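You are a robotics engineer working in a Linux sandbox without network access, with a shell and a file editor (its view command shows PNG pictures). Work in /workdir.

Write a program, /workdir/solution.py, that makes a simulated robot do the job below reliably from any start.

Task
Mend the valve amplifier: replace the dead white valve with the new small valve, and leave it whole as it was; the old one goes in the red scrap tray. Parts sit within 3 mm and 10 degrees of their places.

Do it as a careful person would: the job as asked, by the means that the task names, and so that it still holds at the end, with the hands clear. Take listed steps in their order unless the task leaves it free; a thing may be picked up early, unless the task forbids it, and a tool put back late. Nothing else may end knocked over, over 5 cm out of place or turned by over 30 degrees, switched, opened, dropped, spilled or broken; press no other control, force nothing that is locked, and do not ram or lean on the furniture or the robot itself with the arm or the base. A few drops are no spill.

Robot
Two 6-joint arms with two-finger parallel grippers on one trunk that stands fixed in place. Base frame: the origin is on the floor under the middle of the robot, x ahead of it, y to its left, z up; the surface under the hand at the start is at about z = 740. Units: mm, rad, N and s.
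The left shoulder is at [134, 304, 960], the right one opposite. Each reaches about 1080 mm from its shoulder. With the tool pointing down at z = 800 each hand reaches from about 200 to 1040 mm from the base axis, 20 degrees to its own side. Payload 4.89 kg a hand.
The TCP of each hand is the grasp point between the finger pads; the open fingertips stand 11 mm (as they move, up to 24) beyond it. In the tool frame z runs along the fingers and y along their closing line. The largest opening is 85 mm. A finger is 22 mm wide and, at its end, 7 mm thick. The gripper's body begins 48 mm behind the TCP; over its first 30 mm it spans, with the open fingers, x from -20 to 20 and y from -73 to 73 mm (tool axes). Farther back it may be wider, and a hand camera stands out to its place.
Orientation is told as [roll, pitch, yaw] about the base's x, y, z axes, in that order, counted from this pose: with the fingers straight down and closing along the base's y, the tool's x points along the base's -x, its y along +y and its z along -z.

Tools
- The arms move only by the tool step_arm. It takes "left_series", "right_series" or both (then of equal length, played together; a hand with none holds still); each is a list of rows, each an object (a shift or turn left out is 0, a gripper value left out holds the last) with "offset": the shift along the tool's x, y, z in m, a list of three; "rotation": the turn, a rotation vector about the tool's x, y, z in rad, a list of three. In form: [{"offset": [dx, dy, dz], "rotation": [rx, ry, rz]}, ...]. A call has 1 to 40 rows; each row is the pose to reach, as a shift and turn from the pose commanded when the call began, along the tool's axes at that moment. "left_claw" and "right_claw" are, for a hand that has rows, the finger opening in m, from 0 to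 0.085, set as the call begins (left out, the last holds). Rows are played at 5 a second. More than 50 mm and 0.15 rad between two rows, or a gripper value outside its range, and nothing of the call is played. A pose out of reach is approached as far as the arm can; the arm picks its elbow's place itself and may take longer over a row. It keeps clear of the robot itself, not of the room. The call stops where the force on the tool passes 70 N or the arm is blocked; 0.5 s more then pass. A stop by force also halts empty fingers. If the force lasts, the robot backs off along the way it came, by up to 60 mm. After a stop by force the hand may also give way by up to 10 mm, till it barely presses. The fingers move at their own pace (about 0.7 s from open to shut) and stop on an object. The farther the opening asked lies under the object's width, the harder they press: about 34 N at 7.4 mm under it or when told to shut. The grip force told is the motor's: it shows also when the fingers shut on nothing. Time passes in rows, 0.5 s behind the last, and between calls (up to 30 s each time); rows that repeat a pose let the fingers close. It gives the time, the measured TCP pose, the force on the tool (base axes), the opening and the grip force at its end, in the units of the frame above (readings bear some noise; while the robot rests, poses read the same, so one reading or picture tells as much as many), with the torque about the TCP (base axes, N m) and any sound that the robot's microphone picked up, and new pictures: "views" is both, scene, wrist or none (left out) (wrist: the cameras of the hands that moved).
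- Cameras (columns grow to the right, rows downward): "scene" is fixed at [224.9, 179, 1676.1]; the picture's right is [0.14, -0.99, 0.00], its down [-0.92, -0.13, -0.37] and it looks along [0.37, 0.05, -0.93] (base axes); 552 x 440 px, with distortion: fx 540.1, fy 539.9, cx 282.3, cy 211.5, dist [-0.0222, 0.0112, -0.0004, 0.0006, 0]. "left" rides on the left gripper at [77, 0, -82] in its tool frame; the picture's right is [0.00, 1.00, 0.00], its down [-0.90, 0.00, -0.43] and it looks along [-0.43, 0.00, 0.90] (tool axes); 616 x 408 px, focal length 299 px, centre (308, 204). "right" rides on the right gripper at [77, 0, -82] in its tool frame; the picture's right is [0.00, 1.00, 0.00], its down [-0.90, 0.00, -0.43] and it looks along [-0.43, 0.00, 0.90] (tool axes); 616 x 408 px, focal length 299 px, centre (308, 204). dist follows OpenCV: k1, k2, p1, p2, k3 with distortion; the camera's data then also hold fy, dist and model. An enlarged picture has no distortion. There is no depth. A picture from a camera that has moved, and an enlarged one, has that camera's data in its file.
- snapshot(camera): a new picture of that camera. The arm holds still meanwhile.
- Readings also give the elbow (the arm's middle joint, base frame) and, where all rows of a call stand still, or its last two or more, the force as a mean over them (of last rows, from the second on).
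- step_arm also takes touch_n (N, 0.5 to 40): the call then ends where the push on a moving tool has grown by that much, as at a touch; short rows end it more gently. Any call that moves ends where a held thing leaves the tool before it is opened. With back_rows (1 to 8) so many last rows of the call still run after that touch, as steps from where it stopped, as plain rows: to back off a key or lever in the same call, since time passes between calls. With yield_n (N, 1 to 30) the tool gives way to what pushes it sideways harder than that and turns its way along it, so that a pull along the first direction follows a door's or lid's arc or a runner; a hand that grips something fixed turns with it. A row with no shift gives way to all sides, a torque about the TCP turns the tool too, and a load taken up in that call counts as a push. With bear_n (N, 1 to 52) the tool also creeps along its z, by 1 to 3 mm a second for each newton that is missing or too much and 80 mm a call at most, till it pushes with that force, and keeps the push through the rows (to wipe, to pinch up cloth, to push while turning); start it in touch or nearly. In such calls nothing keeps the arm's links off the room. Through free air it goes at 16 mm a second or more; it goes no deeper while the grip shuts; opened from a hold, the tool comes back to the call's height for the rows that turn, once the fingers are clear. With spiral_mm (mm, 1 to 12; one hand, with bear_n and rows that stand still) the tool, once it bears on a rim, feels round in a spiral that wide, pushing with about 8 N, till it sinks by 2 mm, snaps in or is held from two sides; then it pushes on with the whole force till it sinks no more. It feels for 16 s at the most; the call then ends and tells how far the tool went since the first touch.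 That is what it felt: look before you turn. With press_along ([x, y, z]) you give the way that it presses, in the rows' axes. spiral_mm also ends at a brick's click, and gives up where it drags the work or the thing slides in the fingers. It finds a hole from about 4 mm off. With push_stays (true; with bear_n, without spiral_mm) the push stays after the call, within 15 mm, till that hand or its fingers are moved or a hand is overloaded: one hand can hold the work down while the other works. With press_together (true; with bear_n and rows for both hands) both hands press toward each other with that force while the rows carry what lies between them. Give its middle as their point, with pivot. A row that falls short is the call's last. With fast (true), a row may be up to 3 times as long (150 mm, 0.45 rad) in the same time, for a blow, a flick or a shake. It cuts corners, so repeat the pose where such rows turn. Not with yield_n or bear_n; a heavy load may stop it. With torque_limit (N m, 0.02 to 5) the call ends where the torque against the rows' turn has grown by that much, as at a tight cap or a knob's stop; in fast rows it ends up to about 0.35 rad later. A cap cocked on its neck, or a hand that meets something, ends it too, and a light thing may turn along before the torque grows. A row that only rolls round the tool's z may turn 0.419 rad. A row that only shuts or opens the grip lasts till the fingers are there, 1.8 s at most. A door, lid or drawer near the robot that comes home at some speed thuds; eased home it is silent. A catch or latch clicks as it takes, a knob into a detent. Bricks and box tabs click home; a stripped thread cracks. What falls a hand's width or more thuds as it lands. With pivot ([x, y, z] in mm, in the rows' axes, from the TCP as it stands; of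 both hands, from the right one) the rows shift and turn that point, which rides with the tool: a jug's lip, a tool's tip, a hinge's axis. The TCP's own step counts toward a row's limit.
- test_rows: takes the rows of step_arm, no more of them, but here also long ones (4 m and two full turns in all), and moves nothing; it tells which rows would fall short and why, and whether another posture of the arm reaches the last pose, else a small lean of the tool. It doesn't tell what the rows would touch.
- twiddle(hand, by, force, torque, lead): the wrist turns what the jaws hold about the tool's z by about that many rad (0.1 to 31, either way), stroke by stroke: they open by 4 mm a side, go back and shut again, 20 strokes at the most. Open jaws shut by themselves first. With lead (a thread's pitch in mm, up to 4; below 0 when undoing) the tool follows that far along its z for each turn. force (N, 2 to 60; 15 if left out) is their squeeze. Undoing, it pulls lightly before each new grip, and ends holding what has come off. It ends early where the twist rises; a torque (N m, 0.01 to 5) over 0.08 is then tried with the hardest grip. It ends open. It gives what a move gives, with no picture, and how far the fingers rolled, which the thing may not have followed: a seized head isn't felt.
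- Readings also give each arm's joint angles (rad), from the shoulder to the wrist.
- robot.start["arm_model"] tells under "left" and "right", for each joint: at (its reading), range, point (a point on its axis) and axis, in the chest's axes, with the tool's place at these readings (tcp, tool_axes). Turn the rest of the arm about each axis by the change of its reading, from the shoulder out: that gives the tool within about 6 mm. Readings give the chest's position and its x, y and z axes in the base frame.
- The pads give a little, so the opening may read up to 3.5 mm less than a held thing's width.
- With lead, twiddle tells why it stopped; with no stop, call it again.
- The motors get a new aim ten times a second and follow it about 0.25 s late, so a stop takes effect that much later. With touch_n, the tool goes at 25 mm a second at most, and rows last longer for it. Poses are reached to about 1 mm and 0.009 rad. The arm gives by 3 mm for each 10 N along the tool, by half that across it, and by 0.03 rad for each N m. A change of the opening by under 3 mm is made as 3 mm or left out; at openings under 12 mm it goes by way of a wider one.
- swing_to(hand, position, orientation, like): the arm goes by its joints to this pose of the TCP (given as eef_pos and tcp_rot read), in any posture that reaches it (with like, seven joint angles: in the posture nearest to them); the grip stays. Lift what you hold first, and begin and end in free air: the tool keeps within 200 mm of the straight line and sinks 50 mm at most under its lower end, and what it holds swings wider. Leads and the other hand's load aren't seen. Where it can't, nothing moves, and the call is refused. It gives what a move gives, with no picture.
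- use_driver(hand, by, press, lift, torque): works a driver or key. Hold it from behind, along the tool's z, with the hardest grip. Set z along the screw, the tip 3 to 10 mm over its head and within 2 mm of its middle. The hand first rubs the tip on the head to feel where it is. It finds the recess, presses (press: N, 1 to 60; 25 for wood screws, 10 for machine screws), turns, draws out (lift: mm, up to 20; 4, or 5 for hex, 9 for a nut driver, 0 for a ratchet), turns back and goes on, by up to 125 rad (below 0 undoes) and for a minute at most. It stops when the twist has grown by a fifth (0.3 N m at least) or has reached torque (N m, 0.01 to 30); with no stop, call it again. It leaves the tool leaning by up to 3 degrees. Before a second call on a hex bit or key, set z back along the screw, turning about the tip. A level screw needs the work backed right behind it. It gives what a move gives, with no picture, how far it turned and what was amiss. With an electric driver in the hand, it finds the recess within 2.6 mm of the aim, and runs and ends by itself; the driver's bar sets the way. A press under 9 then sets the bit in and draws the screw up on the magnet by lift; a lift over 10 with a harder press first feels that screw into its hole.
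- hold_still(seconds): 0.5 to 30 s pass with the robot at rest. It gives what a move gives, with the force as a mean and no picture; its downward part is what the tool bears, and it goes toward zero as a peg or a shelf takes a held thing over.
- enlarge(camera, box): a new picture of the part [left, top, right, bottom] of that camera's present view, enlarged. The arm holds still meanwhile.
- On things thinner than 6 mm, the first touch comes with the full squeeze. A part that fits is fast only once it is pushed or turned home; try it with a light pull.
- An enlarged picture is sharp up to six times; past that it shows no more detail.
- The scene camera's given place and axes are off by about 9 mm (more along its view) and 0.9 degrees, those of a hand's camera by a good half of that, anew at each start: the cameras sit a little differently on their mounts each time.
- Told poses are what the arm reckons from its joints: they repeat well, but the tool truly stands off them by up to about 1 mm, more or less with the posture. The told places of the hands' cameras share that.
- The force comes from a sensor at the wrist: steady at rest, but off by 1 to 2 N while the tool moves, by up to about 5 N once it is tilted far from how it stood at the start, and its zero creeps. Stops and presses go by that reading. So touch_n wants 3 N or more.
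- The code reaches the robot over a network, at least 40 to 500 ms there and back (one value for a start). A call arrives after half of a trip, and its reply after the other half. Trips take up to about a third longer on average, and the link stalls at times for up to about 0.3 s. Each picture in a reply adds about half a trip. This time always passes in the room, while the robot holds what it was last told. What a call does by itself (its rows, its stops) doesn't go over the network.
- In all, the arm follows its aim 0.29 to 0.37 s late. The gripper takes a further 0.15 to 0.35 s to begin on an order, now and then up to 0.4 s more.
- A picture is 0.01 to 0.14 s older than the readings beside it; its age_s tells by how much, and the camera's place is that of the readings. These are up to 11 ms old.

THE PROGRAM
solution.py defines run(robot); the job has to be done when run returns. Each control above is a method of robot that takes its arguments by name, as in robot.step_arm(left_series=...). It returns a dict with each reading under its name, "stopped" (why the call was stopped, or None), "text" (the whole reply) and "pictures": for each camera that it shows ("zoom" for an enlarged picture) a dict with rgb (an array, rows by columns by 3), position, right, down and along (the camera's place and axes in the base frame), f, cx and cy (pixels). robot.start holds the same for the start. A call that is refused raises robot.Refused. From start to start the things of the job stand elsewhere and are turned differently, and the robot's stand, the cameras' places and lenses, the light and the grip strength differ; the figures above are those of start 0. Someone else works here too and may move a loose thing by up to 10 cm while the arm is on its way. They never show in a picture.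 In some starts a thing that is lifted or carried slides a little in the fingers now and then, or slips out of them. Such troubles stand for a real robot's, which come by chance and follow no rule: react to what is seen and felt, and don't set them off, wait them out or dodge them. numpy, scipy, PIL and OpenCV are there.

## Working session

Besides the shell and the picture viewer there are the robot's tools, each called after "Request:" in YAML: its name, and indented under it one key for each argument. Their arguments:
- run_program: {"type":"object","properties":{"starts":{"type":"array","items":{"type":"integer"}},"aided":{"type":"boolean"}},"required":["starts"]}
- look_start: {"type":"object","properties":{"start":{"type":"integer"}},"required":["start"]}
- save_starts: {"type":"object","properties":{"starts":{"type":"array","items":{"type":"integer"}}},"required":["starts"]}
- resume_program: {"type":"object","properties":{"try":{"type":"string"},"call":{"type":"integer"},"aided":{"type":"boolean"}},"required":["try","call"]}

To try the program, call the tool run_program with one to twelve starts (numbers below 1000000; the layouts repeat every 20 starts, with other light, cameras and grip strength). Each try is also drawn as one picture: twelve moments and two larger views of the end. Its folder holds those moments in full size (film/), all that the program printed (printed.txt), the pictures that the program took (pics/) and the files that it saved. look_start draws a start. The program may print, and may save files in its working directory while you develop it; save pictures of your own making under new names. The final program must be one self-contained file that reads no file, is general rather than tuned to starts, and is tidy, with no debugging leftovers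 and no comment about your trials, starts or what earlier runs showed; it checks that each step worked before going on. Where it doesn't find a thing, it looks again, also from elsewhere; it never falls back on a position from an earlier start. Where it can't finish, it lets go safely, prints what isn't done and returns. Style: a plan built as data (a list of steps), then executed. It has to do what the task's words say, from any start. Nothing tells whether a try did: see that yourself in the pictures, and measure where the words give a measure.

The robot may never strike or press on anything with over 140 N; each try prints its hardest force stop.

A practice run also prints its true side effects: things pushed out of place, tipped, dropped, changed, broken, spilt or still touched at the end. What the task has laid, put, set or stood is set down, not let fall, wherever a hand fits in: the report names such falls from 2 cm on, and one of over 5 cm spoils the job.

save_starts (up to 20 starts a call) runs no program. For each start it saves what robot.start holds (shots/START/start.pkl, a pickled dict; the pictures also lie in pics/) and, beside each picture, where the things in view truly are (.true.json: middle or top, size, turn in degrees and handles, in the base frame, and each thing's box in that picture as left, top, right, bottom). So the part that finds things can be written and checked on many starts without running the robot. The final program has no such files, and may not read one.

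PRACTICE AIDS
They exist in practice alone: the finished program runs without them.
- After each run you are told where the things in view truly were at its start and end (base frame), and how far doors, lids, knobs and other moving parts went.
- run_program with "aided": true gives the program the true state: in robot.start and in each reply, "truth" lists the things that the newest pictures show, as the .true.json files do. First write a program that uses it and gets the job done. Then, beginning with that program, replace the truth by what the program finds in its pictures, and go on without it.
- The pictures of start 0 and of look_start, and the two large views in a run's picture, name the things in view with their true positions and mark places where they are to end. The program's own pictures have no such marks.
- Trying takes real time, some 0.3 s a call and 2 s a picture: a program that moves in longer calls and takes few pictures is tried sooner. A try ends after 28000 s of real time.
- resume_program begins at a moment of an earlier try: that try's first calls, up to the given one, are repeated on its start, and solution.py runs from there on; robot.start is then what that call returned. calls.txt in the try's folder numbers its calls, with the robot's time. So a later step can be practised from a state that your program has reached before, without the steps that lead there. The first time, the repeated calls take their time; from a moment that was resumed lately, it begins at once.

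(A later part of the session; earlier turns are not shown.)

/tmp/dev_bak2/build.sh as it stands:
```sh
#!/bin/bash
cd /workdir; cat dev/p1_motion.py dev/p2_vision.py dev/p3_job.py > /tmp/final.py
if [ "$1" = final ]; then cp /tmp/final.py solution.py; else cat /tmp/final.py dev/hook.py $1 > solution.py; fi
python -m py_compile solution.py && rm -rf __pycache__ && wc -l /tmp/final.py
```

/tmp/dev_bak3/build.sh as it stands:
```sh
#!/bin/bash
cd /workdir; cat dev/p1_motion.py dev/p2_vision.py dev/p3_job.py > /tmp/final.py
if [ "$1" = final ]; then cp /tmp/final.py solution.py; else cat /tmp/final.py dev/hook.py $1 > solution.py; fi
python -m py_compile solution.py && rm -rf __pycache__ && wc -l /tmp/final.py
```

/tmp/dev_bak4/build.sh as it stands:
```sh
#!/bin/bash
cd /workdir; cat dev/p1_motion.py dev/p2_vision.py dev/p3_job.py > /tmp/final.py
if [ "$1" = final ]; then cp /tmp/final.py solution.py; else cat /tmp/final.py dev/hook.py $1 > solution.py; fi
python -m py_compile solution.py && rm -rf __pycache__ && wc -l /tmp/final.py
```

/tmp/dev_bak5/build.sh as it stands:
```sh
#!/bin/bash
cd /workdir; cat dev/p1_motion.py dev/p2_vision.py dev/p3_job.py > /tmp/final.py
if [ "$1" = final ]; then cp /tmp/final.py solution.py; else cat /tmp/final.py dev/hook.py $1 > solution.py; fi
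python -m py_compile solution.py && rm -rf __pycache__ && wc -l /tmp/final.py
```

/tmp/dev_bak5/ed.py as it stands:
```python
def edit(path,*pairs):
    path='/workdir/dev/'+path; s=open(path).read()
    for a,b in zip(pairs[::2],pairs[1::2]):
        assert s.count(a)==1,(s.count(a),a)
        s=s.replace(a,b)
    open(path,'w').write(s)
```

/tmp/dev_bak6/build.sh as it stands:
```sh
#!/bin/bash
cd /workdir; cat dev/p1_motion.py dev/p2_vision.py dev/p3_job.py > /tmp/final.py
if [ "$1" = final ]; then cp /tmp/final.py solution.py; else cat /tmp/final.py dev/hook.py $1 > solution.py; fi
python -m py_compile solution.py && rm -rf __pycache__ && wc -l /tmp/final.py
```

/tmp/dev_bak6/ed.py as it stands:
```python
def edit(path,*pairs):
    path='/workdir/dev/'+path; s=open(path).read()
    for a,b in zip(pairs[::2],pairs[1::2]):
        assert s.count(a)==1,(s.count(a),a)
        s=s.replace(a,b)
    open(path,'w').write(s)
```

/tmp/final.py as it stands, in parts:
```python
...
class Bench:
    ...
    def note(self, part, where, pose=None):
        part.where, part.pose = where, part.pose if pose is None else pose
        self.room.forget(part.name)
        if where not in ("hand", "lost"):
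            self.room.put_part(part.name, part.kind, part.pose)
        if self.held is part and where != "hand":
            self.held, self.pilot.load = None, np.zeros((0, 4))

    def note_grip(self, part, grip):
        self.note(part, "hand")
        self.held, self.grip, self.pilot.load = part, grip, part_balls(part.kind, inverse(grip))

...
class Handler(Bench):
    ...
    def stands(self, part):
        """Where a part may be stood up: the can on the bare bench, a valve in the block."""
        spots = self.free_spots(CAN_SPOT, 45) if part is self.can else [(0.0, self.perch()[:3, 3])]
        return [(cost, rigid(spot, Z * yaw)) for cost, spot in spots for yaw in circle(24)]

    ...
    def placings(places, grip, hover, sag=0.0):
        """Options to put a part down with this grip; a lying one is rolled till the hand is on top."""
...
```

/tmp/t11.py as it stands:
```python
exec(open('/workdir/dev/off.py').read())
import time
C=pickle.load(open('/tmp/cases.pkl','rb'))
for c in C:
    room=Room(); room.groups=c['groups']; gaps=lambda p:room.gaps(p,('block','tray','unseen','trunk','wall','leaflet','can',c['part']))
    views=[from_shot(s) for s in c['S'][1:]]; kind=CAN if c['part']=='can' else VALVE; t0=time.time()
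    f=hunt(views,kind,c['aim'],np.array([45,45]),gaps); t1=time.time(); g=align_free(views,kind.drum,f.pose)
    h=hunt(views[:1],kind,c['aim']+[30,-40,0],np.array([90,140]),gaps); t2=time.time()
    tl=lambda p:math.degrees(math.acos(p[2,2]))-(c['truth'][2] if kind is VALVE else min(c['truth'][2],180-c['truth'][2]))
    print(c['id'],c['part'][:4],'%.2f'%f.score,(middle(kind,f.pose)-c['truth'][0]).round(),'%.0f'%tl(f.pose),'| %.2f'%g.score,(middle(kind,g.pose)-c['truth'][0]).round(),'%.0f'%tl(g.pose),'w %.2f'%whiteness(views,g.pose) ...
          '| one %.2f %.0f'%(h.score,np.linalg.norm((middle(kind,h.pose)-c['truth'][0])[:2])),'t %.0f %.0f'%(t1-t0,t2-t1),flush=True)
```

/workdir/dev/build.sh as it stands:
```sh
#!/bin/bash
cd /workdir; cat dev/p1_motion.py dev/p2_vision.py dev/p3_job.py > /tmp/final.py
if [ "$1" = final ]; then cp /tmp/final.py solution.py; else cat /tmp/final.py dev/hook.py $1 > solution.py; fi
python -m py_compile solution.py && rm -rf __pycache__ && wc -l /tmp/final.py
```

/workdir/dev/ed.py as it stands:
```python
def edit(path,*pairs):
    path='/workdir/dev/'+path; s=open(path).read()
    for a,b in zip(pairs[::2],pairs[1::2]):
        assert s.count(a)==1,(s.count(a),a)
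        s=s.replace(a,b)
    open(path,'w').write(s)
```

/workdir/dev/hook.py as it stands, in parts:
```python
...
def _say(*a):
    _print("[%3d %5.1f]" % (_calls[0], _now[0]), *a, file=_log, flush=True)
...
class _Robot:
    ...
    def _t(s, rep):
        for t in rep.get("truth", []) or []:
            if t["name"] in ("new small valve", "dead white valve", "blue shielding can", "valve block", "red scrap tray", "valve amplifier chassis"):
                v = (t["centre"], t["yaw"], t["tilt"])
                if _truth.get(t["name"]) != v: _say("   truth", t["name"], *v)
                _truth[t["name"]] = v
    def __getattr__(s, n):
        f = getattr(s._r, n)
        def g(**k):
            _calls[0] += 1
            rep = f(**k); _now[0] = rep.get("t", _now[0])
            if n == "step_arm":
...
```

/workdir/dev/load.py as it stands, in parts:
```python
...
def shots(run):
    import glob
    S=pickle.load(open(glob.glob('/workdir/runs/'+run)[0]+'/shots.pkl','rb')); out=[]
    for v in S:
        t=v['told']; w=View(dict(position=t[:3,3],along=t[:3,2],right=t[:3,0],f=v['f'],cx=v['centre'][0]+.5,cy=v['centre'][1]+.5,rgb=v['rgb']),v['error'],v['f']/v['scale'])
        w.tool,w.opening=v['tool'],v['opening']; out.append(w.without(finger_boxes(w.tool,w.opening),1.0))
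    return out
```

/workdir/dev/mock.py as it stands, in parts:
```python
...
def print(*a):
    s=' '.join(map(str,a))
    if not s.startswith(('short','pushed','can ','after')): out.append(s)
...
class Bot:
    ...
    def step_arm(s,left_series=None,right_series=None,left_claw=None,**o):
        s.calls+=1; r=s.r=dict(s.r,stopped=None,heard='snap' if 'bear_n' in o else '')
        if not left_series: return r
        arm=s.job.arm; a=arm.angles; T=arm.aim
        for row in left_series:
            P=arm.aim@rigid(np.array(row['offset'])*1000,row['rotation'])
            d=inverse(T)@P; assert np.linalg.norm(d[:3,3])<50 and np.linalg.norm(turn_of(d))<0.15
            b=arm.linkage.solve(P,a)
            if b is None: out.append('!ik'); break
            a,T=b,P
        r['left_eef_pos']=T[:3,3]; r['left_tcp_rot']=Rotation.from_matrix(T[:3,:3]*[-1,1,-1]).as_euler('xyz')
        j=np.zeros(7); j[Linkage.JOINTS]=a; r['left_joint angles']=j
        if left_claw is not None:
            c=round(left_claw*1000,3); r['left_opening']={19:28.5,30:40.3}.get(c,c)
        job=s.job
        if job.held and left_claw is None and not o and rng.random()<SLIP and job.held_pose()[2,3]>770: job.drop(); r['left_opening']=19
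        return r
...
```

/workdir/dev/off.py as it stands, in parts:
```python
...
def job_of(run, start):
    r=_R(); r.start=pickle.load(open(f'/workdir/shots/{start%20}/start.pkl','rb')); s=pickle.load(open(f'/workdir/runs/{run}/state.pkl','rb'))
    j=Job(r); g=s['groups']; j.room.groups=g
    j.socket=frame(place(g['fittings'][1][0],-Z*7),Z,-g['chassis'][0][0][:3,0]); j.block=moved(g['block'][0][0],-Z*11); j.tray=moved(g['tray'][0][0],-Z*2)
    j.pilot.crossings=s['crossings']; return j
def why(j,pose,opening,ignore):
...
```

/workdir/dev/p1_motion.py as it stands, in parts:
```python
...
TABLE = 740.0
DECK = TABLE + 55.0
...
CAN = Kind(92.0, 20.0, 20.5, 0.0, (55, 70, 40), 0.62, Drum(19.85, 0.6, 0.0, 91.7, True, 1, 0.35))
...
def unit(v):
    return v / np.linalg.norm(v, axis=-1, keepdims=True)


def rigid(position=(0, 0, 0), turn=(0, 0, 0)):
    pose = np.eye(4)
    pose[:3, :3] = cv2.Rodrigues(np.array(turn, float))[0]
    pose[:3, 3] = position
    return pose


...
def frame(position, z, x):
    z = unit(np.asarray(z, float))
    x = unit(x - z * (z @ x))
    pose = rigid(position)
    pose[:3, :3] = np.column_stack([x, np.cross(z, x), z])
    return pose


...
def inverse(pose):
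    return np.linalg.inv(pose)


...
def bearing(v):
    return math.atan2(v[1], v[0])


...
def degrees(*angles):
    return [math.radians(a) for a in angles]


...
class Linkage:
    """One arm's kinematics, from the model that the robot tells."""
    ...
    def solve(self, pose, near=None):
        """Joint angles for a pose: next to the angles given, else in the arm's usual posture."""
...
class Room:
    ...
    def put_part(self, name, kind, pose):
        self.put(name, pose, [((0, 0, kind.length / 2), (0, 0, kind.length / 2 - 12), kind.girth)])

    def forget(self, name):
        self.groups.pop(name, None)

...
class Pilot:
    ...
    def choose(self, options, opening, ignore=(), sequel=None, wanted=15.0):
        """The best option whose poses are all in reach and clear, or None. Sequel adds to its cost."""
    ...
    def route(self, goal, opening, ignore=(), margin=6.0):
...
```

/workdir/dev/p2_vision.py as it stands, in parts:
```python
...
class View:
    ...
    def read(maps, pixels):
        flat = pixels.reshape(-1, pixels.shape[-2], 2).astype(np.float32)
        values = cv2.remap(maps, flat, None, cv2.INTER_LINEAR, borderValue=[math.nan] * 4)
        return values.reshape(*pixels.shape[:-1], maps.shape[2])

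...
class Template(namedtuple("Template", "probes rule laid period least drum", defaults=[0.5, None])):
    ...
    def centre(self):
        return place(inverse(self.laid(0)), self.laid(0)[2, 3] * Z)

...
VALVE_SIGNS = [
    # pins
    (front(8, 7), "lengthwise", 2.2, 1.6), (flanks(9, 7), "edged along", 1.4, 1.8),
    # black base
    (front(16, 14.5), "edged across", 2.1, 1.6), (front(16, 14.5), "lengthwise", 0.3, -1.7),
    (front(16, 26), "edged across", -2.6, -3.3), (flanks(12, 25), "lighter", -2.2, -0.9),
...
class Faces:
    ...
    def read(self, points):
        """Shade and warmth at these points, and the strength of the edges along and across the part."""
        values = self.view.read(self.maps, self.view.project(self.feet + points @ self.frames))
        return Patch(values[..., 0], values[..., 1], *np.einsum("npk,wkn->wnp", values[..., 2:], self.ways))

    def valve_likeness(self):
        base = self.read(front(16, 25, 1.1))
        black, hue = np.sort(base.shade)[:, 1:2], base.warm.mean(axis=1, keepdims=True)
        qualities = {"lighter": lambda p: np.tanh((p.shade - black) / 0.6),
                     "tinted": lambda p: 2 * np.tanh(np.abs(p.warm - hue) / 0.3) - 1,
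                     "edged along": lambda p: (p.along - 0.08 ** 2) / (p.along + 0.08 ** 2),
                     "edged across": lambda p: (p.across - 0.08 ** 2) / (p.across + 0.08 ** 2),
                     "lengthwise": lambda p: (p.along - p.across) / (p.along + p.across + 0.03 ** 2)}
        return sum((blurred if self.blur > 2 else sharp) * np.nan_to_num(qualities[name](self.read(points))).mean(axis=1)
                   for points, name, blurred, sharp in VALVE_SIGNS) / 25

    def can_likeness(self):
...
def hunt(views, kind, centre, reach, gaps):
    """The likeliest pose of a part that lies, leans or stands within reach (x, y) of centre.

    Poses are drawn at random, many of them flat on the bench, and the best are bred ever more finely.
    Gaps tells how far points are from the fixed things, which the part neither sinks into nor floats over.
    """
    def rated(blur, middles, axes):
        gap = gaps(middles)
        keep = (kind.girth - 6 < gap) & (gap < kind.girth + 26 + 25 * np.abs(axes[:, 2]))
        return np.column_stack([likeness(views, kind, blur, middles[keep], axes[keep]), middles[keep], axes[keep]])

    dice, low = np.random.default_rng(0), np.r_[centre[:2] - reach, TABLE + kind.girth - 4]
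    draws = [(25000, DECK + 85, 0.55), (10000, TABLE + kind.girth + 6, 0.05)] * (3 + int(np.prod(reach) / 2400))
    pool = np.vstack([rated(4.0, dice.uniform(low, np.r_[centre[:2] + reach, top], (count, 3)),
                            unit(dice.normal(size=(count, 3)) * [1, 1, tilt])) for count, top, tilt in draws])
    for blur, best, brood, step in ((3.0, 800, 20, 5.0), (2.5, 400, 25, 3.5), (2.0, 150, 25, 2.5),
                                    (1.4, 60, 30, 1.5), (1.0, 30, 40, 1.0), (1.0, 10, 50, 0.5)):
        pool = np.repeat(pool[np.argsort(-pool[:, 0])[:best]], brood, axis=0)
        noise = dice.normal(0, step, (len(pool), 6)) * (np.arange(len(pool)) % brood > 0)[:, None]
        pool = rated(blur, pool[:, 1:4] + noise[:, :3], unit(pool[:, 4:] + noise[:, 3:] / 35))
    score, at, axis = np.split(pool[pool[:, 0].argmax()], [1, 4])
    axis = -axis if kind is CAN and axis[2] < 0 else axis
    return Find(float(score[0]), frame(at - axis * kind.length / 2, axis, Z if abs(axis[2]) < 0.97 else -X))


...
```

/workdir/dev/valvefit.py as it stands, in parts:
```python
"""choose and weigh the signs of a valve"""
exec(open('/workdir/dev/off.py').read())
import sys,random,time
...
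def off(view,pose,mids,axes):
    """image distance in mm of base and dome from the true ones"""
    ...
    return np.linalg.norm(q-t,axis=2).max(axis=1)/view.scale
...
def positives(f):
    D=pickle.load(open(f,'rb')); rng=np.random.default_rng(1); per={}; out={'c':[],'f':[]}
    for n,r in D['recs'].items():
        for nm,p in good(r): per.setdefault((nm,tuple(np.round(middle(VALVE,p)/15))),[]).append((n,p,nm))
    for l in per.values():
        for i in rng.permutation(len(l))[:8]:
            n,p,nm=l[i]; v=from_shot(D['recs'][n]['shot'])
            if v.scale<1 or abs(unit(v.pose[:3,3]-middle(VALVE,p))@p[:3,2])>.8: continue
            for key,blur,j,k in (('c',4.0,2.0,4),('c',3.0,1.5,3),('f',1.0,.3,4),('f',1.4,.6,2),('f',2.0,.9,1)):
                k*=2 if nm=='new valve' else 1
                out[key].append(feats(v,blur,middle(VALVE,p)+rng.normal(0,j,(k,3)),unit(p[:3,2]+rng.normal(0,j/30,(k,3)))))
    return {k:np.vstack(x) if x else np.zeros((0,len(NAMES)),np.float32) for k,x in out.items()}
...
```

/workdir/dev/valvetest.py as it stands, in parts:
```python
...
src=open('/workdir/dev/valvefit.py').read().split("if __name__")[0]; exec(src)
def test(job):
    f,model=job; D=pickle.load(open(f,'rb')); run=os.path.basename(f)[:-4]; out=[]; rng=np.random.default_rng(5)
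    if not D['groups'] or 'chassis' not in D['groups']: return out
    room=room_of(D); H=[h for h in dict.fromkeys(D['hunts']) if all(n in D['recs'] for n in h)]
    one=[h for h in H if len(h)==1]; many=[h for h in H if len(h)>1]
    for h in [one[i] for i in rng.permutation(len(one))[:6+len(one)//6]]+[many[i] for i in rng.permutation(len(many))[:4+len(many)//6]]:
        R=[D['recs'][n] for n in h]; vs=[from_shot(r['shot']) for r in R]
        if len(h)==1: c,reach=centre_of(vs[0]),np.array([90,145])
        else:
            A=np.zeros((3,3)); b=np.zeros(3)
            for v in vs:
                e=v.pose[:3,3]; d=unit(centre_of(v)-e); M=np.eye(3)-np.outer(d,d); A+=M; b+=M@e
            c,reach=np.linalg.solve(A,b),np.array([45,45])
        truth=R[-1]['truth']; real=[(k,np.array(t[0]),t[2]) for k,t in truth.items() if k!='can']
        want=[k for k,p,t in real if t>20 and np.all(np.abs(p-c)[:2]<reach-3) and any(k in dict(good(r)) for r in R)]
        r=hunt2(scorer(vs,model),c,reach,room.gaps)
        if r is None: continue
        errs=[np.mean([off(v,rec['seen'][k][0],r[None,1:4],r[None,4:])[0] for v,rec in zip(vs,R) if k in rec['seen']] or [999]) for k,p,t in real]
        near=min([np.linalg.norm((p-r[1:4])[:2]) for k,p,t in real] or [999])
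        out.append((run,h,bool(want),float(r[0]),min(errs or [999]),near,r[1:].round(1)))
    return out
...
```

```bash
cd /workdir; python - <<'EOF'
import sys,re; sys.path.insert(0,'dev')
from ed import edit
edit('p2_vision.py',
'''    dice, low = np.random.default_rng(0), np.r_[centre[:2] - reach, TABLE + kind.girth - 4]
    draws = [(25000, DECK + 85, 0.55), (10000, TABLE + kind.girth + 6, 0.05)] * (3 + int(np.prod(reach) / 2400))
    pool = np.vstack([rated(4.0, dice.uniform(low, np.r_[centre[:2] + reach, top], (count, 3)),
                            unit(dice.normal(size=(count, 3)) * [1, 1, tilt])) for count, top, tilt in draws])
''','''    def drawn(count, top, tilt):
        middles = dice.uniform([*centre[:2] - reach, TABLE + kind.girth - 4], [*centre[:2] + reach, top], (count, 3))
        return np.array([middles, unit(dice.normal(size=(count, 3)) * [1, 1, tilt])])

    dice = np.random.default_rng(0)
    pool = np.vstack([rated(4.0, *np.hstack([drawn(20000, DECK + 85, 0.55), drawn(5000, TABLE + kind.girth + 6, 0.05)]))
                      for _ in range(4 + int(np.prod(reach) / 1500))])
''',
'''        return sum((blurred if self.blur > 2 else sharp) * np.nan_to_num(qualities[name](self.read(points))).mean(axis=1)
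                   for points, name, blurred, sharp in VALVE_SIGNS) / 25
''','''        return sum(weights[self.blur <= 2] * np.nan_to_num(qualities[name](self.read(points))).mean(axis=1)
                   for points, name, *weights in VALVE_SIGNS) / 25
''')
EOF
awk 'length>120 {print FILENAME": "FNR}' dev/p*.py; python /tmp/t11.py
```

```text
212.0 dead 0.96 [0. 0. 1.] -1 | 0.71 [0. 0. 1.] -3 w 0.82 | one 1.04 1 t 6 4
212.1 dead 0.92 [-0.  0.  0.] -1 | 0.79 [-1. -0.  1.] -1 w 1.04 | one 1.00 1 t 5 4
212.2 can 0.97 [-1.  1.  0.] 1 | 0.76 [-1.  1.  1.] 0 w -0.12 | one 1.00 3 t 2 2
212.3 can 0.87 [-0. -0.  0.] 1 | 0.76 [-0.  0.  0.] 2 w -0.14 | one 0.99 0 t 2 2
213.0 dead 0.87 [ 1. -0.  1.] 1 | 0.62 [1. 0. 0.] -1 w 0.96 | one 0.92 1 t 5 5
213.1 dead 0.86 [1. 0. 1.] -0 | 0.74 [1. 1. 2.] -4 w 0.85 | one 0.93 2 t 7 5
213.2 dead 0.89 [1. 1. 1.] -3 | 0.78 [1. 1. 1.] -4 w 0.61 | one 0.92 4 t 5 4
213.3 dead 0.92 [1. 1. 1.] -3 | 0.62 [1. 1. 1.] -3 w 0.66 | one 0.96 4 t 4 3
213.4 new  0.88 [1. 1. 0.] 2 | 0.74 [-0.  1.  1.] -1 w 0.02 | one 0.91 5 t 6 4
213.5 can 0.88 [ 1. -0.  1.] -0 | 0.76 [1. 0. 1.] -0 w -0.11 | one 1.00 3 t 4 2
214.0 dead 0.82 [-1. -2.  1.] -1 | 0.51 [-1. -2.  0.] -2 w 1.02 | one 0.88 2 t 5 4
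214.1 dead 0.78 [ 0. -2.  0.] 0 | 0.65 [-0. -2.  1.] -3 w 0.22 | one 0.85 3 t 4 4
214.2 dead 0.81 [-0. -1.  1.] -3 | 0.59 [-1. -2.  1.] -2 w 0.91 | one 0.88 1 t 5 4
214.4 can 0.95 [-1. -2.  1.] -1 | 0.74 [-1. -2.  1.] -0 w -0.15 | one 1.00 3 t 3 2
215.0 dead 0.79 [-1. -1.  0.] -2 | 0.69 [-1. -0.  1.] -2 w 0.71 | one 0.84 2 t 4 4
215.1 dead 0.84 [0. 1. 1.] 0 | 0.67 [-0.  0.  1.] -2 w 0.96 | one 0.90 1 t 6 5
215.2 dead 0.79 [-1. -1.  2.] -3 | 0.53 [-1. -0.  1.] -2 w 0.68 | one 0.82 4 t 5 4
215.3 dead 0.71 [-0. -1.  2.] -2 | 0.63 [-0.  0.  0.] -2 w 0.96 | one 0.79 2 t 4 4
215.4 can 0.98 [-0. -0. -1.] -1 | 0.75 [-1. -0.  0.] -2 w -0.18 | one 1.00 1 t 3 2
216.0 dead 0.83 [2. 0. 1.] 2 | 0.61 [1. 0. 1.] -2 w 0.79 | one 0.90 2 t 5 4
216.1 dead 0.90 [ 1. -0.  2.] -3 | 0.79 [1. 1. 1.] -1 w 0.96 | one 0.98 2 t 5 5
216.2 dead 0.88 [1. 0. 1.] -0 | 0.77 [1. 0. 1.] -2 w 0.99 | one 0.93 2 t 5 4
216.3 dead 0.86 [1. 1. 0.] -2 | 0.69 [1. 1. 1.] -2 w 0.97 | one 0.90 4 t 6 4
216.4 new  0.88 [2. 0. 1.] 1 | 0.68 [1. 0. 2.] -3 w -0.08 | one 0.97 2 t 4 5
216.5 new  0.89 [1. 0. 1.] 0 | 0.64 [1. 0. 2.] -2 w 0.13 | one 1.00 4 t 5 4
216.6 new  0.60 [0. 0. 3.] 2 | 0.36 [ 2. -1.  1.] -1 w -0.08 | one 0.90 3 t 5 4
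217.0 dead 0.76 [ 0. -0.  2.] 1 | 0.54 [-1. -0.  1.] -2 w 0.45 | one 0.87 1 t 5 3
217.1 new  0.74 [-1.  1.  2.] 2 | 0.63 [-0.  0.  1.] -2 w 0.35 | one 0.87 1 t 5 3
217.2 new  0.81 [-1. -1.  1.] -0 | 0.79 [-1. -0.  2.] -2 w 0.10 | one 0.81 4 t 5 4
217.3 new  0.88 [ 1. -1. -2.] 2 | 0.53 [-0. -1. -1.] 1 w 0.46 | one 0.91 2 t 5 5
217.4 new  0.86 [ 0.  0. -0.] -1 | 0.66 [-0. -0.  1.] -2 w -0.41 | one 0.95 1 t 5 4
217.5 new  0.67 [-1.  1.  2.] 0 | 0.77 [-1. -0.  2.] -3 w -0.23 | one 0.83 5 t 8 5
```

```bash
cd /workdir; sed -i 's/        r=hunt2(scorer(vs,model),c,reach,room.gaps)/        if model is None:\n            g=hunt(vs,VALVE,c,reach,room.gaps); r=np.r_[g.score,middle(VALVE,g.pose),g.pose[:3,2]]\n        else: r=hunt2(scorer(vs,model),c,reach,room.gaps)/' dev/valvetest.py; (python dev/valvetest.py old > /tmp/test2.txt 2>&1 &); cat > /tmp/t25.py <<'EOF'
exec(open('/workdir/dev/off.py').read())
S=pickle.load(open('/workdir/runs/033_start240/shots.pkl','rb'))
j=job_of('033_start240',240); j.room.forget('new valve')
j.room.put_part('can',CAN,rigid((475,160,740)))
tool=S[40]['tool']; part=frame((45.9,-0.7,41.6),(-.86,0,-.51),np.array([.51,0,-.86])); grip=inverse(part)
j.arm.aim=tool; a=j.arm.linkage.solve(tool); print(a)
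r=dict(j.arm.reading); q=np.array(r['left_joint angles']); q[Linkage.JOINTS]=a; r['left_joint angles']=q; j.arm.reading=r; r['left_opening']=28.4
j.note_grip(j.new,grip)
opts=list(j.placings(j.stands(j.new),grip,35))
for o in opts:
    b=j.pilot.choose([o],42)
    print('%.0f'%np.degrees(bearing(o.note[:3,0])),b and round(b.cost,2),[why(j,p,42,()) for p in o.poses], b and j.pilot.route(b.poses[0],28.4) is not None)
EOF
python /tmp/t25.py
```

```text
[ 0.07  0.31  2.65  3.24  2.09 -2.11]
0 None ['reach', 'reach', 'reach'] None
15 None ['reach', 'reach', 'reach'] None
30 None ['reach', 'reach', 'reach'] None
45 None ['reach', 'reach', 'reach'] None
60 None ['hand/wall -21 links/wall -182', 'hand/wall -21 links/wall -181', 'hand/wall -62 links/wall -221'] None
75 None ['hand/wall -40 links/wall -196', 'hand/wall -40 links/wall -195', 'hand/wall -85 links/wall -240'] None
90 None ['hand/wall -47 links/wall -193', 'hand/wall -47 links/wall -192', 'hand/wall -94 links/wall -237'] None
105 None ['hand/wall -41 links/wall -172', 'hand/wall -41 links/wall -171', 'hand/wall -87 links/wall -213'] None
120 None ['hand/wall -25 links/wall -135', 'hand/wall -25 links/wall -133', 'hand/wall -66 links/wall -169'] None
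135 None ['links/wall -92', 'links/wall -89', 'hand/wall -31 links/wall -113'] None
150 None ['links/wall -53', 'links/wall -50', 'links/wall -58'] None
165 None ['links/wall -16', 'links/wall -15', 'links/wall -11'] None
180 None ['ok', 'links/table -4', 'ok'] None
-165 None ['ok', 'links/table -7', 'ok'] None
-150 None ['links/fittings -1', 'links/table -7 hand/chassis -19 hand/fittings -14 links/fittings -10', 'hand/chassis -7 hand/fittings -12 links/fittings -18'] None
-135 None ['hand/fittings -19 links/fittings -13', 'links/table -1 hand/chassis -35 hand/fittings -43 links/fittings -38', 'hand/chassis -7 hand/fittings -44 links/fittings -46'] None
-120 None ['links/chassis -6 hand/fittings -48 links/fittings -21', 'hand/chassis -35 links/chassis -40 hand/fittings -43 links/fittings -51', 'hand/chassis -7 links/chassis -8 hand/fittings -24 links/fittings -18'] None
-105 None ['reach', 'reach', 'reach'] None
-90 None ['reach', 'reach', 'reach'] None
-75 None ['reach', 'reach', 'reach'] None
-60 None ['hand/fittings -1', 'hand/fittings -19', 'hand/leaflet -4 links/leaflet -2'] None
-45 None ['hand/leaflet -7 links/leaflet -22', 'hand/leaflet -22 links/leaflet -37', 'hand/leaflet -40 links/leaflet -54'] None
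-30 None ['hand/leaflet -28 links/leaflet -56', 'hand/leaflet -41 links/leaflet -61', 'reach'] None
-15 None ['hand/leaflet -41 links/leaflet -55', 'hand/leaflet -52 links/leaflet -42', 'reach'] None
```

```bash
cd /workdir; python - <<'EOF'
import json,glob
for f in glob.glob('shots/16/pics/*scene*.true.json')+glob.glob('shots/16/*scene*.true.json'):
    d=json.load(open(f)); 
    for t in (d if isinstance(d,list) else d.get('things',d)): print(t)
EOF
```

```text
{'name': 'big power valve', 'centre': [625.0, 232.0, 848.0], 'size': [38.0, 38.0, 104.0], 'yaw': -90.0, 'tilt': 0, 'foot_top_z': [796.0, 900.0], 'box': [279, 180, 303, 226]}
{'name': 'big power valve', 'centre': [625.0, 292.0, 848.0], 'size': [38.0, 38.0, 104.0], 'yaw': -90.0, 'tilt': 0, 'foot_top_z': [796.0, 900.0], 'box': [253, 161, 276, 206]}
{'name': 'new small valve', 'centre': [629.0, 505.0, 756.0], 'size': [32.0, 32.0, 86.0], 'yaw': -4.0, 'tilt': 92, 'foot_top_z': [735.0, 776.0], 'box': [173, 141, 210, 170]}
{'name': 'blue shielding can', 'centre': [625.0, 115.0, 841.0], 'size': [41.0, 41.0, 92.0], 'yaw': -90.0, 'tilt': 0, 'foot_top_z': [795.0, 887.0], 'box': [329, 224, 360, 274]}
{'name': 'dead white valve', 'centre': [625.0, 115.0, 839.0], 'size': [32.0, 32.0, 86.0], 'yaw': -90.0, 'tilt': 0, 'foot_top_z': [796.0, 882.0], 'box': [338, 230, 355, 241]}
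{'name': 'scrap tray', 'top': [641.0, -76.0, 744.0], 'size': [84.0, 124.0], 'yaw': -85.0}
{'name': 'valve block', 'centre': [672.0, 398.0, 751.0], 'size': [60.0, 60.0, 22.0], 'yaw': -54.0, 'tilt': 0, 'foot_top_z': [740.0, 762.0], 'box': [226, 157, 261, 189]}
{'name': 'valve amplifier chassis', 'centre': [656.0, 170.0, 803.0], 'size': [340.0, 184.0, 127.0], 'yaw': -90.0, 'tilt': 0, 'foot_top_z': [740.0, 867.0], 'box': [229, 138, 406, 326]}
{'name': 'red scrap tray', 'centre': [641.0, -76.0, 756.0], 'size': [90.0, 130.0, 32.0], 'yaw': -85.0, 'tilt': 0, 'foot_top_z': [740.0, 772.0], 'box': [393, 340, 404, 366]}
{'name': 'red jack plug', 'centre': [594.0, -211.0, 747.0], 'size': [14.0, 14.0, 70.0], 'yaw': 179.0, 'tilt': 90, 'foot_top_z': [739.0, 755.0], 'box': [479, 414, 513, 440]}
{'name': 'yellow jack plug', 'centre': [638.0, -193.0, 747.0], 'size': [14.0, 14.0, 70.0], 'yaw': 179.0, 'tilt': 90, 'foot_top_z': [739.0, 755.0]}
```

```bash
cd /workdir; python - <<'EOF'
import sys; sys.path.insert(0,'dev')
from ed import edit
edit('hook.py','''                _truth[t["name"]] = v
''','''                _truth[t["name"]] = v
            elif "centre" in t:
                k = (t["name"], round((t["centre"][1] - 7) / 30)); v = (t["centre"], t["yaw"], t["tilt"])
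                if _truth.setdefault(k, v) != v: _say("   MOVED", t["name"], *_truth[k], "->", *v)
                _truth[k] = v
''')
EOF
sleep 500; cat /tmp/test2.txt
```

```text
Traceback (most recent call last):
  File "/workdir/dev/valvetest.py", line 2, in <module>
    src=open('/workdir/dev/valvefit.py').read().split("if __name__")[0]; exec(src)
                                                                         ~~~~^^^^^
  File "<string>", line 24, in <module>
  File "<string>", line 20, in front
NameError: name 'arc' is not defined. Did you mean: 'src'?
```

```bash
sleep 420; cat /tmp/test2.txt
```

```text
Traceback (most recent call last):
  File "/workdir/dev/valvetest.py", line 2, in <module>
    src=open('/workdir/dev/valvefit.py').read().split("if __name__")[0]; exec(src)
                                                                         ~~~~^^^^^
  File "<string>", line 24, in <module>
  File "<string>", line 20, in front
NameError: name 'arc' is not defined. Did you mean: 'src'?
```

```bash
cd /workdir; python - <<'EOF'
s=open('dev/valvetest.py').read()
head='''exec(open('/workdir/dev/off.py').read())
import sys,time
from multiprocessing import Pool
_s=open('/workdir/dev/valvefit.py').read()
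exec(_s[_s.index('def room_of'):_s.index('LEVELS=')]); exec(_s[_s.index('def good'):_s.index('def positives')])
FILES=sorted(glob.glob('/tmp/ds/*.pkl'))
'''
open('dev/valvetest.py','w').write(head+s[s.index('def test(job)'):])
EOF
python dev/valvetest.py old > /tmp/test2.txt 2>&1; cat /tmp/test2.txt
```

```text
Still running in the background as job /tmp/bash_jobs.1000/af6e0c6dd8ee (pid 17610).
```

```bash
cd /workdir; cat /tmp/test2.txt; dev/mk 0-9 10-19; dev/build.sh
```

```text
one hits 75 pct 0/2/10/50 [0.67 0.72 0.76 0.85] | false 84 pct 50/90/98/100 [0.44 0.58 0.67 0.7 ]
   false 029_start227 (27,) 0.70 [938.2 111.6 776.    0.5  -0.8  -0.4]
   false 029_start227 (112,) 0.70 [937.9 111.5 776.4   0.5  -0.8  -0.4]
   false 033_start245 (21,) 0.66 [914.4 107.5 783.7  -0.2  -0.2  -1. ]
   false 027_start215 (27,) 0.62 [609.3 121.1 843.2  -0.4   0.1   0.9]
   false 029_start227 (105,) 0.61 [925.6 103.3 782.3   0.3  -0.9  -0.4]
   false 033_start247 (55,) 0.60 [920.6 158.6 754.3   0.1   1.    0.1]
   weak 033_start245 (12,) 0.67 [773.  513.7 757.6   0.9  -0.3   0. ]
   weak 027_start215 (77,) 0.71 [588.8 454.7 752.3  -0.3  -0.9   0.4]
   weak 028_start219 (14,) 0.73 [595.5 267.8 751.3  -0.    1.    0. ]
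   weak 033_start247 (10,) 0.73 [708.6 564.7 750.6   0.9  -0.4  -0. ]
   weak 033_start237 (9,) 0.74 [669.5 459.8 750.4  -1.   -0.1   0. ]
   weak 028_start223 (12,) 0.74 [720.  616.6 751.6   0.8  -0.6  -0.1]
many hits 151 pct 0/2/10/50 [0.68 0.73 0.78 0.85] | false 42 pct 50/90/98/100 [0.33 0.37 0.38 0.39]
   false 029_start227 (109, 110, 111) 0.39 [932.8  -0.2 801.3   0.6  -0.3   0.8]
   false 033_start245 (153, 154, 155) 0.38 [922.9  12.  795.8   0.7   0.4  -0.6]
   false 033_start245 (28, 29, 30) 0.37 [901.4  58.2 770.9   0.1  -0.8  -0.6]
   false 033_start245 (67, 68, 69) 0.37 [901.8  58.  771.1   0.1  -0.8  -0.6]
   false 033_start245 (156, 157, 158) 0.37 [885.5  14.  791.3   0.4   0.6  -0.7]
   false 033_start247 (98, 99, 100) 0.37 [848.6  23.1 806.4   0.3   0.6  -0.7]
   weak 030_start227 (28, 29, 30) 0.68 [717.   34.3 775.   -0.8   0.   -0.7]
   weak 027_start215 (78, 79, 80) 0.71 [590.4 449.1 769.4  -0.3  -0.8   0.5]
   weak 029_start224 (67, 68, 69) 0.73 [657.3 356.9 756.   -1.    0.   -0.1]
   weak 031_start233 (85, 86, 87) 0.73 [664.4 406.2 769.1   0.9   0.   -0.4]
   weak 030_start227 (35, 36, 37) 0.73 [728.6  32.7 757.3  -1.   -0.   -0. ]
   weak 033_start237 (29, 30, 31) 0.73 [673.2 458.2 757.1  -1.   -0.1  -0.1]
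1012.696391582489
1835 /tmp/final.py
```

Request:
run_program:
  starts: [265,267,248,249,250,251,252,253,256,259]
  aided: true

```text
start 265: the program ran to its end; ended at 405 s after 166 calls; force stops 0; side effects: none; picture: runs/034_start265/film.png
truly, at the start (base frame, mm): big power valve middle [675.0, 232.0, 848.0], turned -90.0 degrees; big power valve middle [675.0, 292.0, 848.0], turned -90.0 degrees; new small valve middle [771.0, 514.0, 756.0], turned 62.0 degrees; blue shielding can middle [675.0, 115.0, 841.0], turned -90.0 degrees; dead white valve middle [675.0, 115.0, 839.0], turned -90.0 degrees; scrap tray top [674.0, -74.0, 744.0], turned -84.0 degrees; red scrap tray middle [674.0, -74.0, 756.0], turned -84.0 degrees; red jack plug middle [644.0, -211.0, 747.0], turned 179.0 degrees; yellow jack plug middle [688.0, -193.0, 747.0], turned 179.0 degrees; green jack plug middle [732.0, -209.0, 747.0], turned 179.0 degrees; valve block middle [757.0, 397.0, 751.0], turned -119.0 degrees; purple jack plug middle [776.0, -199.0, 747.0], turned 179.0 degrees; valve amplifier chassis middle [706.0, 170.0, 803.0], turned -90.0 degrees
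truly, at the end (base frame, mm): big power valve middle [675.0, 232.0, 848.0], turned -90.0 degrees; big power valve middle [675.0, 292.0, 848.0], turned -90.0 degrees; new small valve middle [675.0, 115.0, 839.0], turned -89.0 degrees; blue shielding can middle [675.0, 115.0, 841.0], turned -90.0 degrees; dead white valve middle [675.0, -74.0, 760.0], turned 99.0 degrees; scrap tray top [674.0, -74.0, 744.0], turned -84.0 degrees; valve amplifier chassis middle [706.0, 170.0, 803.0], turned -90.0 degrees; valve block middle [757.0, 397.0, 751.0], turned -119.0 degrees; red jack plug middle [644.0, -211.0, 747.0], turned 179.0 degrees
The valve is replaced.

start 267: the program ran to its end; ended at 296 s after 146 calls; force stops 0; side effects: none; picture: runs/034_start267/film.png
truly, at the start (base frame, mm): big power valve middle [675.0, 282.0, 848.0], turned -90.0 degrees; big power valve middle [675.0, 342.0, 848.0], turned -90.0 degrees; new small valve middle [710.0, 562.0, 756.0], turned 55.0 degrees; blue shielding can middle [675.0, 165.0, 841.0], turned -90.0 degrees; dead white valve middle [675.0, 165.0, 839.0], turned -90.0 degrees; scrap tray top [715.0, -25.0, 744.0], turned -76.0 degrees; valve block middle [618.0, 462.0, 751.0], turned -92.0 degrees; valve amplifier chassis middle [706.0, 220.0, 803.0], turned -90.0 degrees; red jack plug middle [644.0, -161.0, 747.0], turned 179.0 degrees; red scrap tray middle [715.0, -25.0, 756.0], turned -76.0 degrees; yellow jack plug middle [688.0, -143.0, 747.0], turned 179.0 degrees
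truly, at the end (base frame, mm): big power valve middle [675.0, 282.0, 848.0], turned -90.0 degrees; big power valve middle [675.0, 342.0, 848.0], turned -90.0 degrees; new small valve middle [675.0, 165.0, 839.0], turned -92.0 degrees; blue shielding can middle [675.0, 165.0, 841.0], turned -90.0 degrees; dead white valve middle [715.0, -24.0, 760.0], turned 106.0 degrees; scrap tray top [715.0, -25.0, 744.0], turned -76.0 degrees; valve block middle [618.0, 462.0, 751.0], turned -92.0 degrees; valve amplifier chassis middle [706.0, 220.0, 803.0], turned -90.0 degrees
The valve is replaced.

start 248: the program ran to its end; ended at 320 s after 155 calls; force stops 0; side effects: none; picture: runs/034_start248/film.png
truly, at the start (base frame, mm): big power valve middle [825.0, 232.0, 848.0], turned -90.0 degrees; big power valve middle [825.0, 292.0, 848.0], turned -90.0 degrees; new small valve middle [728.0, 454.0, 756.0], turned -76.0 degrees; blue shielding can middle [825.0, 115.0, 841.0], turned -90.0 degrees; dead white valve middle [825.0, 115.0, 839.0], turned -90.0 degrees; scrap tray top [909.0, -87.0, 744.0], turned -85.0 degrees; valve block middle [859.0, 394.0, 751.0], turned -75.0 degrees
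truly, at the end (base frame, mm): big power valve middle [825.0, 232.0, 848.0], turned -90.0 degrees; big power valve middle [825.0, 292.0, 848.0], turned -90.0 degrees; new small valve middle [825.0, 115.0, 839.0], turned -91.0 degrees; blue shielding can middle [825.0, 115.0, 841.0], turned -91.0 degrees; dead white valve middle [907.0, -85.0, 760.0], turned 99.0 degrees; scrap tray top [909.0, -87.0, 744.0], turned -85.0 degrees; valve block middle [859.0, 394.0, 751.0], turned -75.0 degrees; valve amplifier chassis middle [856.0, 170.0, 803.0], turned -90.0 degrees
The valve is replaced.

start 249: the program ran to its end; ended at 367 s after 169 calls; force stops 0; side effects: none; picture: runs/034_start249/film.png
truly, at the start (base frame, mm): big power valve middle [575.0, 282.0, 848.0], turned -90.0 degrees; big power valve middle [575.0, 342.0, 848.0], turned -90.0 degrees; new small valve middle [673.0, 445.0, 756.0], turned -54.0 degrees; blue shielding can middle [575.0, 165.0, 841.0], turned -90.0 degrees; dead white valve middle [575.0, 165.0, 839.0], turned -90.0 degrees; scrap tray top [605.0, -24.0, 744.0], turned -88.0 degrees; red scrap tray middle [605.0, -24.0, 756.0], turned -88.0 degrees; yellow jack plug middle [588.0, -143.0, 747.0], turned 179.0 degrees; red jack plug middle [544.0, -161.0, 747.0], turned 179.0 degrees; green jack plug middle [632.0, -159.0, 747.0], turned 179.0 degrees; purple jack plug middle [676.0, -149.0, 747.0], turned 179.0 degrees; valve block middle [518.0, 453.0, 751.0], turned -126.0 degrees; valve amplifier chassis middle [606.0, 220.0, 803.0], turned -90.0 degrees
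truly, at the end (base frame, mm): big power valve middle [575.0, 282.0, 848.0], turned -90.0 degrees; big power valve middle [575.0, 342.0, 848.0], turned -90.0 degrees; new small valve middle [575.0, 165.0, 839.0], turned -91.0 degrees; blue shielding can middle [575.0, 165.0, 841.0], turned -90.0 degrees; dead white valve middle [604.0, -16.0, 760.0], turned 95.0 degrees; scrap tray top [605.0, -24.0, 744.0], turned -88.0 degrees; valve block middle [519.0, 453.0, 751.0], turned -126.0 degrees; valve amplifier chassis middle [606.0, 220.0, 803.0], turned -90.0 degrees; red jack plug middle [544.0, -161.0, 747.0], turned 179.0 degrees; yellow jack plug middle [588.0, -143.0, 747.0], turned 179.0 degrees
The valve is replaced.

start 250: the program ran to its end; ended at 314 s after 151 calls; force stops 0; side effects: none; picture: runs/034_start250/film.png
truly, at the start (base frame, mm): big power valve middle [825.0, 232.0, 848.0], turned -90.0 degrees; big power valve middle [825.0, 292.0, 848.0], turned -90.0 degrees; new small valve middle [679.0, 409.0, 756.0], turned 68.0 degrees; blue shielding can middle [825.0, 115.0, 841.0], turned -90.0 degrees; dead white valve middle [825.0, 115.0, 839.0], turned -90.0 degrees; scrap tray top [822.0, -75.0, 744.0], turned -78.0 degrees; red scrap tray middle [822.0, -75.0, 756.0], turned -78.0 degrees; red jack plug middle [794.0, -211.0, 747.0], turned 179.0 degrees; yellow jack plug middle [838.0, -193.0, 747.0], turned 179.0 degrees; valve amplifier chassis middle [856.0, 170.0, 803.0], turned -90.0 degrees; green jack plug middle [882.0, -209.0, 747.0], turned 179.0 degrees; valve block middle [912.0, 426.0, 751.0], turned -60.0 degrees
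truly, at the end (base frame, mm): big power valve middle [825.0, 232.0, 848.0], turned -90.0 degrees; big power valve middle [825.0, 292.0, 848.0], turned -90.0 degrees; new small valve middle [825.0, 115.0, 839.0], turned -90.0 degrees; blue shielding can middle [825.0, 115.0, 841.0], turned -90.0 degrees; dead white valve middle [820.0, -74.0, 760.0], turned 104.0 degrees; scrap tray top [822.0, -75.0, 744.0], turned -78.0 degrees; valve amplifier chassis middle [856.0, 170.0, 803.0], turned -90.0 degrees; valve block middle [912.0, 426.0, 751.0], turned -60.0 degrees
The valve is replaced.

start 251: the program ran to its end; ended at 430 s after 191 calls; force stops 0; side effects: none; picture: runs/034_start251/film.png
truly, at the start (base frame, mm): big power valve middle [725.0, 232.0, 848.0], turned -90.0 degrees; big power valve middle [725.0, 292.0, 848.0], turned -90.0 degrees; new small valve middle [576.0, 373.0, 756.0], turned 111.0 degrees; blue shielding can middle [725.0, 115.0, 841.0], turned -90.0 degrees; dead white valve middle [725.0, 115.0, 839.0], turned -90.0 degrees; scrap tray top [756.0, -72.0, 744.0], turned -82.0 degrees; valve block middle [685.0, 394.0, 751.0], turned -96.0 degrees; red jack plug middle [694.0, -211.0, 747.0], turned 179.0 degrees; yellow jack plug middle [738.0, -193.0, 747.0], turned 179.0 degrees; red scrap tray middle [756.0, -72.0, 756.0], turned -82.0 degrees; valve amplifier chassis middle [756.0, 170.0, 803.0], turned -90.0 degrees; green jack plug middle [782.0, -209.0, 747.0], turned 179.0 degrees
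truly, at the end (base frame, mm): big power valve middle [725.0, 232.0, 848.0], turned -90.0 degrees; big power valve middle [725.0, 292.0, 848.0], turned -90.0 degrees; new small valve middle [725.0, 115.0, 839.0], turned -90.0 degrees; blue shielding can middle [725.0, 115.0, 841.0], turned -90.0 degrees; dead white valve middle [756.0, -72.0, 760.0], turned 99.0 degrees; scrap tray top [756.0, -72.0, 744.0], turned -82.0 degrees; valve block middle [684.0, 393.0, 751.0], turned -96.0 degrees; valve amplifier chassis middle [756.0, 170.0, 803.0], turned -90.0 degrees
push the new valve home: the new valve's stripe is not to be seen
The valve is replaced.

start 252: the program ran to its end; ended at 430 s after 176 calls; force stops 0; side effects: none; picture: runs/034_start252/film.png
truly, at the start (base frame, mm): big power valve middle [625.0, 282.0, 848.0], turned -90.0 degrees; big power valve middle [625.0, 342.0, 848.0], turned -90.0 degrees; new small valve middle [499.0, 335.0, 756.0], turned 179.0 degrees; blue shielding can middle [625.0, 165.0, 841.0], turned -90.0 degrees; dead white valve middle [625.0, 165.0, 839.0], turned -90.0 degrees; scrap tray top [751.0, -29.0, 744.0], turned -77.0 degrees; yellow jack plug middle [638.0, -143.0, 747.0], turned 179.0 degrees; red jack plug middle [594.0, -161.0, 747.0], turned 179.0 degrees; red scrap tray middle [751.0, -29.0, 756.0], turned -77.0 degrees; green jack plug middle [682.0, -159.0, 747.0], turned 179.0 degrees; purple jack plug middle [726.0, -149.0, 747.0], turned 179.0 degrees; valve amplifier chassis middle [656.0, 220.0, 803.0], turned -90.0 degrees
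truly, at the end (base frame, mm): big power valve middle [625.0, 282.0, 848.0], turned -90.0 degrees; big power valve middle [625.0, 342.0, 848.0], turned -90.0 degrees; new small valve middle [625.0, 165.0, 839.0], turned -89.0 degrees; blue shielding can middle [625.0, 165.0, 841.0], turned -91.0 degrees; dead white valve middle [751.0, -29.0, 760.0], turned 105.0 degrees; scrap tray top [751.0, -30.0, 744.0], turned -77.0 degrees; valve block middle [663.0, 467.0, 751.0], turned -70.0 degrees; valve amplifier chassis middle [656.0, 220.0, 803.0], turned -90.0 degrees; red jack plug middle [594.0, -161.0, 747.0], turned 179.0 degrees
put the can back on: the can has slipped out of the fingers
The valve is replaced.

start 253: the program ran to its end; ended at 414 s after 176 calls; force stops 0; side effects: none; picture: runs/034_start253/film.png
truly, at the start (base frame, mm): big power valve middle [625.0, 282.0, 848.0], turned -90.0 degrees; big power valve middle [625.0, 342.0, 848.0], turned -90.0 degrees; new small valve middle [729.0, 496.0, 756.0], turned -3.0 degrees; blue shielding can middle [625.0, 165.0, 841.0], turned -90.0 degrees; dead white valve middle [625.0, 165.0, 839.0], turned -90.0 degrees; scrap tray top [612.0, -18.0, 744.0], turned -93.0 degrees; red scrap tray middle [612.0, -18.0, 756.0], turned -93.0 degrees; yellow jack plug middle [638.0, -143.0, 747.0], turned 179.0 degrees; red jack plug middle [594.0, -161.0, 747.0], turned 179.0 degrees; valve block middle [639.0, 444.0, 751.0], turned -72.0 degrees; valve amplifier chassis middle [656.0, 220.0, 803.0], turned -90.0 degrees; green jack plug middle [682.0, -159.0, 747.0], turned 179.0 degrees; purple jack plug middle [726.0, -149.0, 747.0], turned 179.0 degrees
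truly, at the end (base frame, mm): big power valve middle [625.0, 282.0, 848.0], turned -90.0 degrees; big power valve middle [625.0, 342.0, 848.0], turned -90.0 degrees; new small valve middle [625.0, 165.0, 839.0], turned -92.0 degrees; blue shielding can middle [625.0, 165.0, 841.0], turned -90.0 degrees; dead white valve middle [614.0, -18.0, 760.0], turned 89.0 degrees; scrap tray top [612.0, -18.0, 744.0], turned -93.0 degrees; valve block middle [642.0, 443.0, 751.0], turned -80.0 degrees; valve amplifier chassis middle [656.0, 220.0, 803.0], turned -90.0 degrees; red jack plug middle [594.0, -161.0, 747.0], turned 179.0 degrees
The valve is replaced.

start 256: the program ran to its end; ended at 324 s after 152 calls; force stops 0; side effects: none; picture: runs/034_start256/film.png
truly, at the start (base frame, mm): big power valve middle [625.0, 232.0, 848.0], turned -90.0 degrees; big power valve middle [625.0, 292.0, 848.0], turned -90.0 degrees; new small valve middle [629.0, 505.0, 756.0], turned -4.0 degrees; blue shielding can middle [625.0, 115.0, 841.0], turned -90.0 degrees; dead white valve middle [625.0, 115.0, 839.0], turned -90.0 degrees; scrap tray top [641.0, -76.0, 744.0], turned -85.0 degrees; red scrap tray middle [641.0, -76.0, 756.0], turned -85.0 degrees; red jack plug middle [594.0, -211.0, 747.0], turned 179.0 degrees; yellow jack plug middle [638.0, -193.0, 747.0], turned 179.0 degrees; green jack plug middle [682.0, -209.0, 747.0], turned 179.0 degrees; purple jack plug middle [726.0, -199.0, 747.0], turned 179.0 degrees; valve block middle [672.0, 398.0, 751.0], turned -54.0 degrees; valve amplifier chassis middle [656.0, 170.0, 803.0], turned -90.0 degrees
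truly, at the end (base frame, mm): big power valve middle [625.0, 232.0, 848.0], turned -90.0 degrees; big power valve middle [625.0, 292.0, 848.0], turned -90.0 degrees; new small valve middle [625.0, 115.0, 839.0], turned -88.0 degrees; blue shielding can middle [625.0, 115.0, 841.0], turned -90.0 degrees; dead white valve middle [642.0, -76.0, 760.0], turned 96.0 degrees; scrap tray top [641.0, -76.0, 744.0], turned -85.0 degrees; valve block middle [672.0, 398.0, 751.0], turned -54.0 degrees; valve amplifier chassis middle [656.0, 170.0, 803.0], turned -90.0 degrees; red jack plug middle [594.0, -211.0, 747.0], turned 179.0 degrees; yellow jack plug middle [638.0, -193.0, 747.0], turned 179.0 degrees
The valve is replaced.

start 259: the program ran to its end; ended at 439 s after 176 calls; force stops 0; side effects: none; picture: runs/034_start259/film.png
truly, at the start (base frame, mm): big power valve middle [725.0, 232.0, 848.0], turned -90.0 degrees; big power valve middle [725.0, 292.0, 848.0], turned -90.0 degrees; new small valve middle [597.0, 266.0, 756.0], turned 169.0 degrees; blue shielding can middle [725.0, 115.0, 841.0], turned -90.0 degrees; dead white valve middle [725.0, 115.0, 839.0], turned -90.0 degrees; scrap tray top [717.0, -82.0, 744.0], turned -89.0 degrees; valve block middle [756.0, 434.0, 751.0], turned -89.0 degrees
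truly, at the end (base frame, mm): big power valve middle [725.0, 232.0, 848.0], turned -90.0 degrees; big power valve middle [725.0, 292.0, 848.0], turned -90.0 degrees; new small valve middle [725.0, 115.0, 839.0], turned -90.0 degrees; blue shielding can middle [725.0, 115.0, 841.0], turned -90.0 degrees; dead white valve middle [716.0, -74.0, 760.0], turned 94.0 degrees; scrap tray top [717.0, -82.0, 744.0], turned -89.0 degrees; valve block middle [755.0, 434.0, 751.0], turned -88.0 degrees; valve amplifier chassis middle [756.0, 170.0, 803.0], turned -90.0 degrees
The valve is replaced.
```

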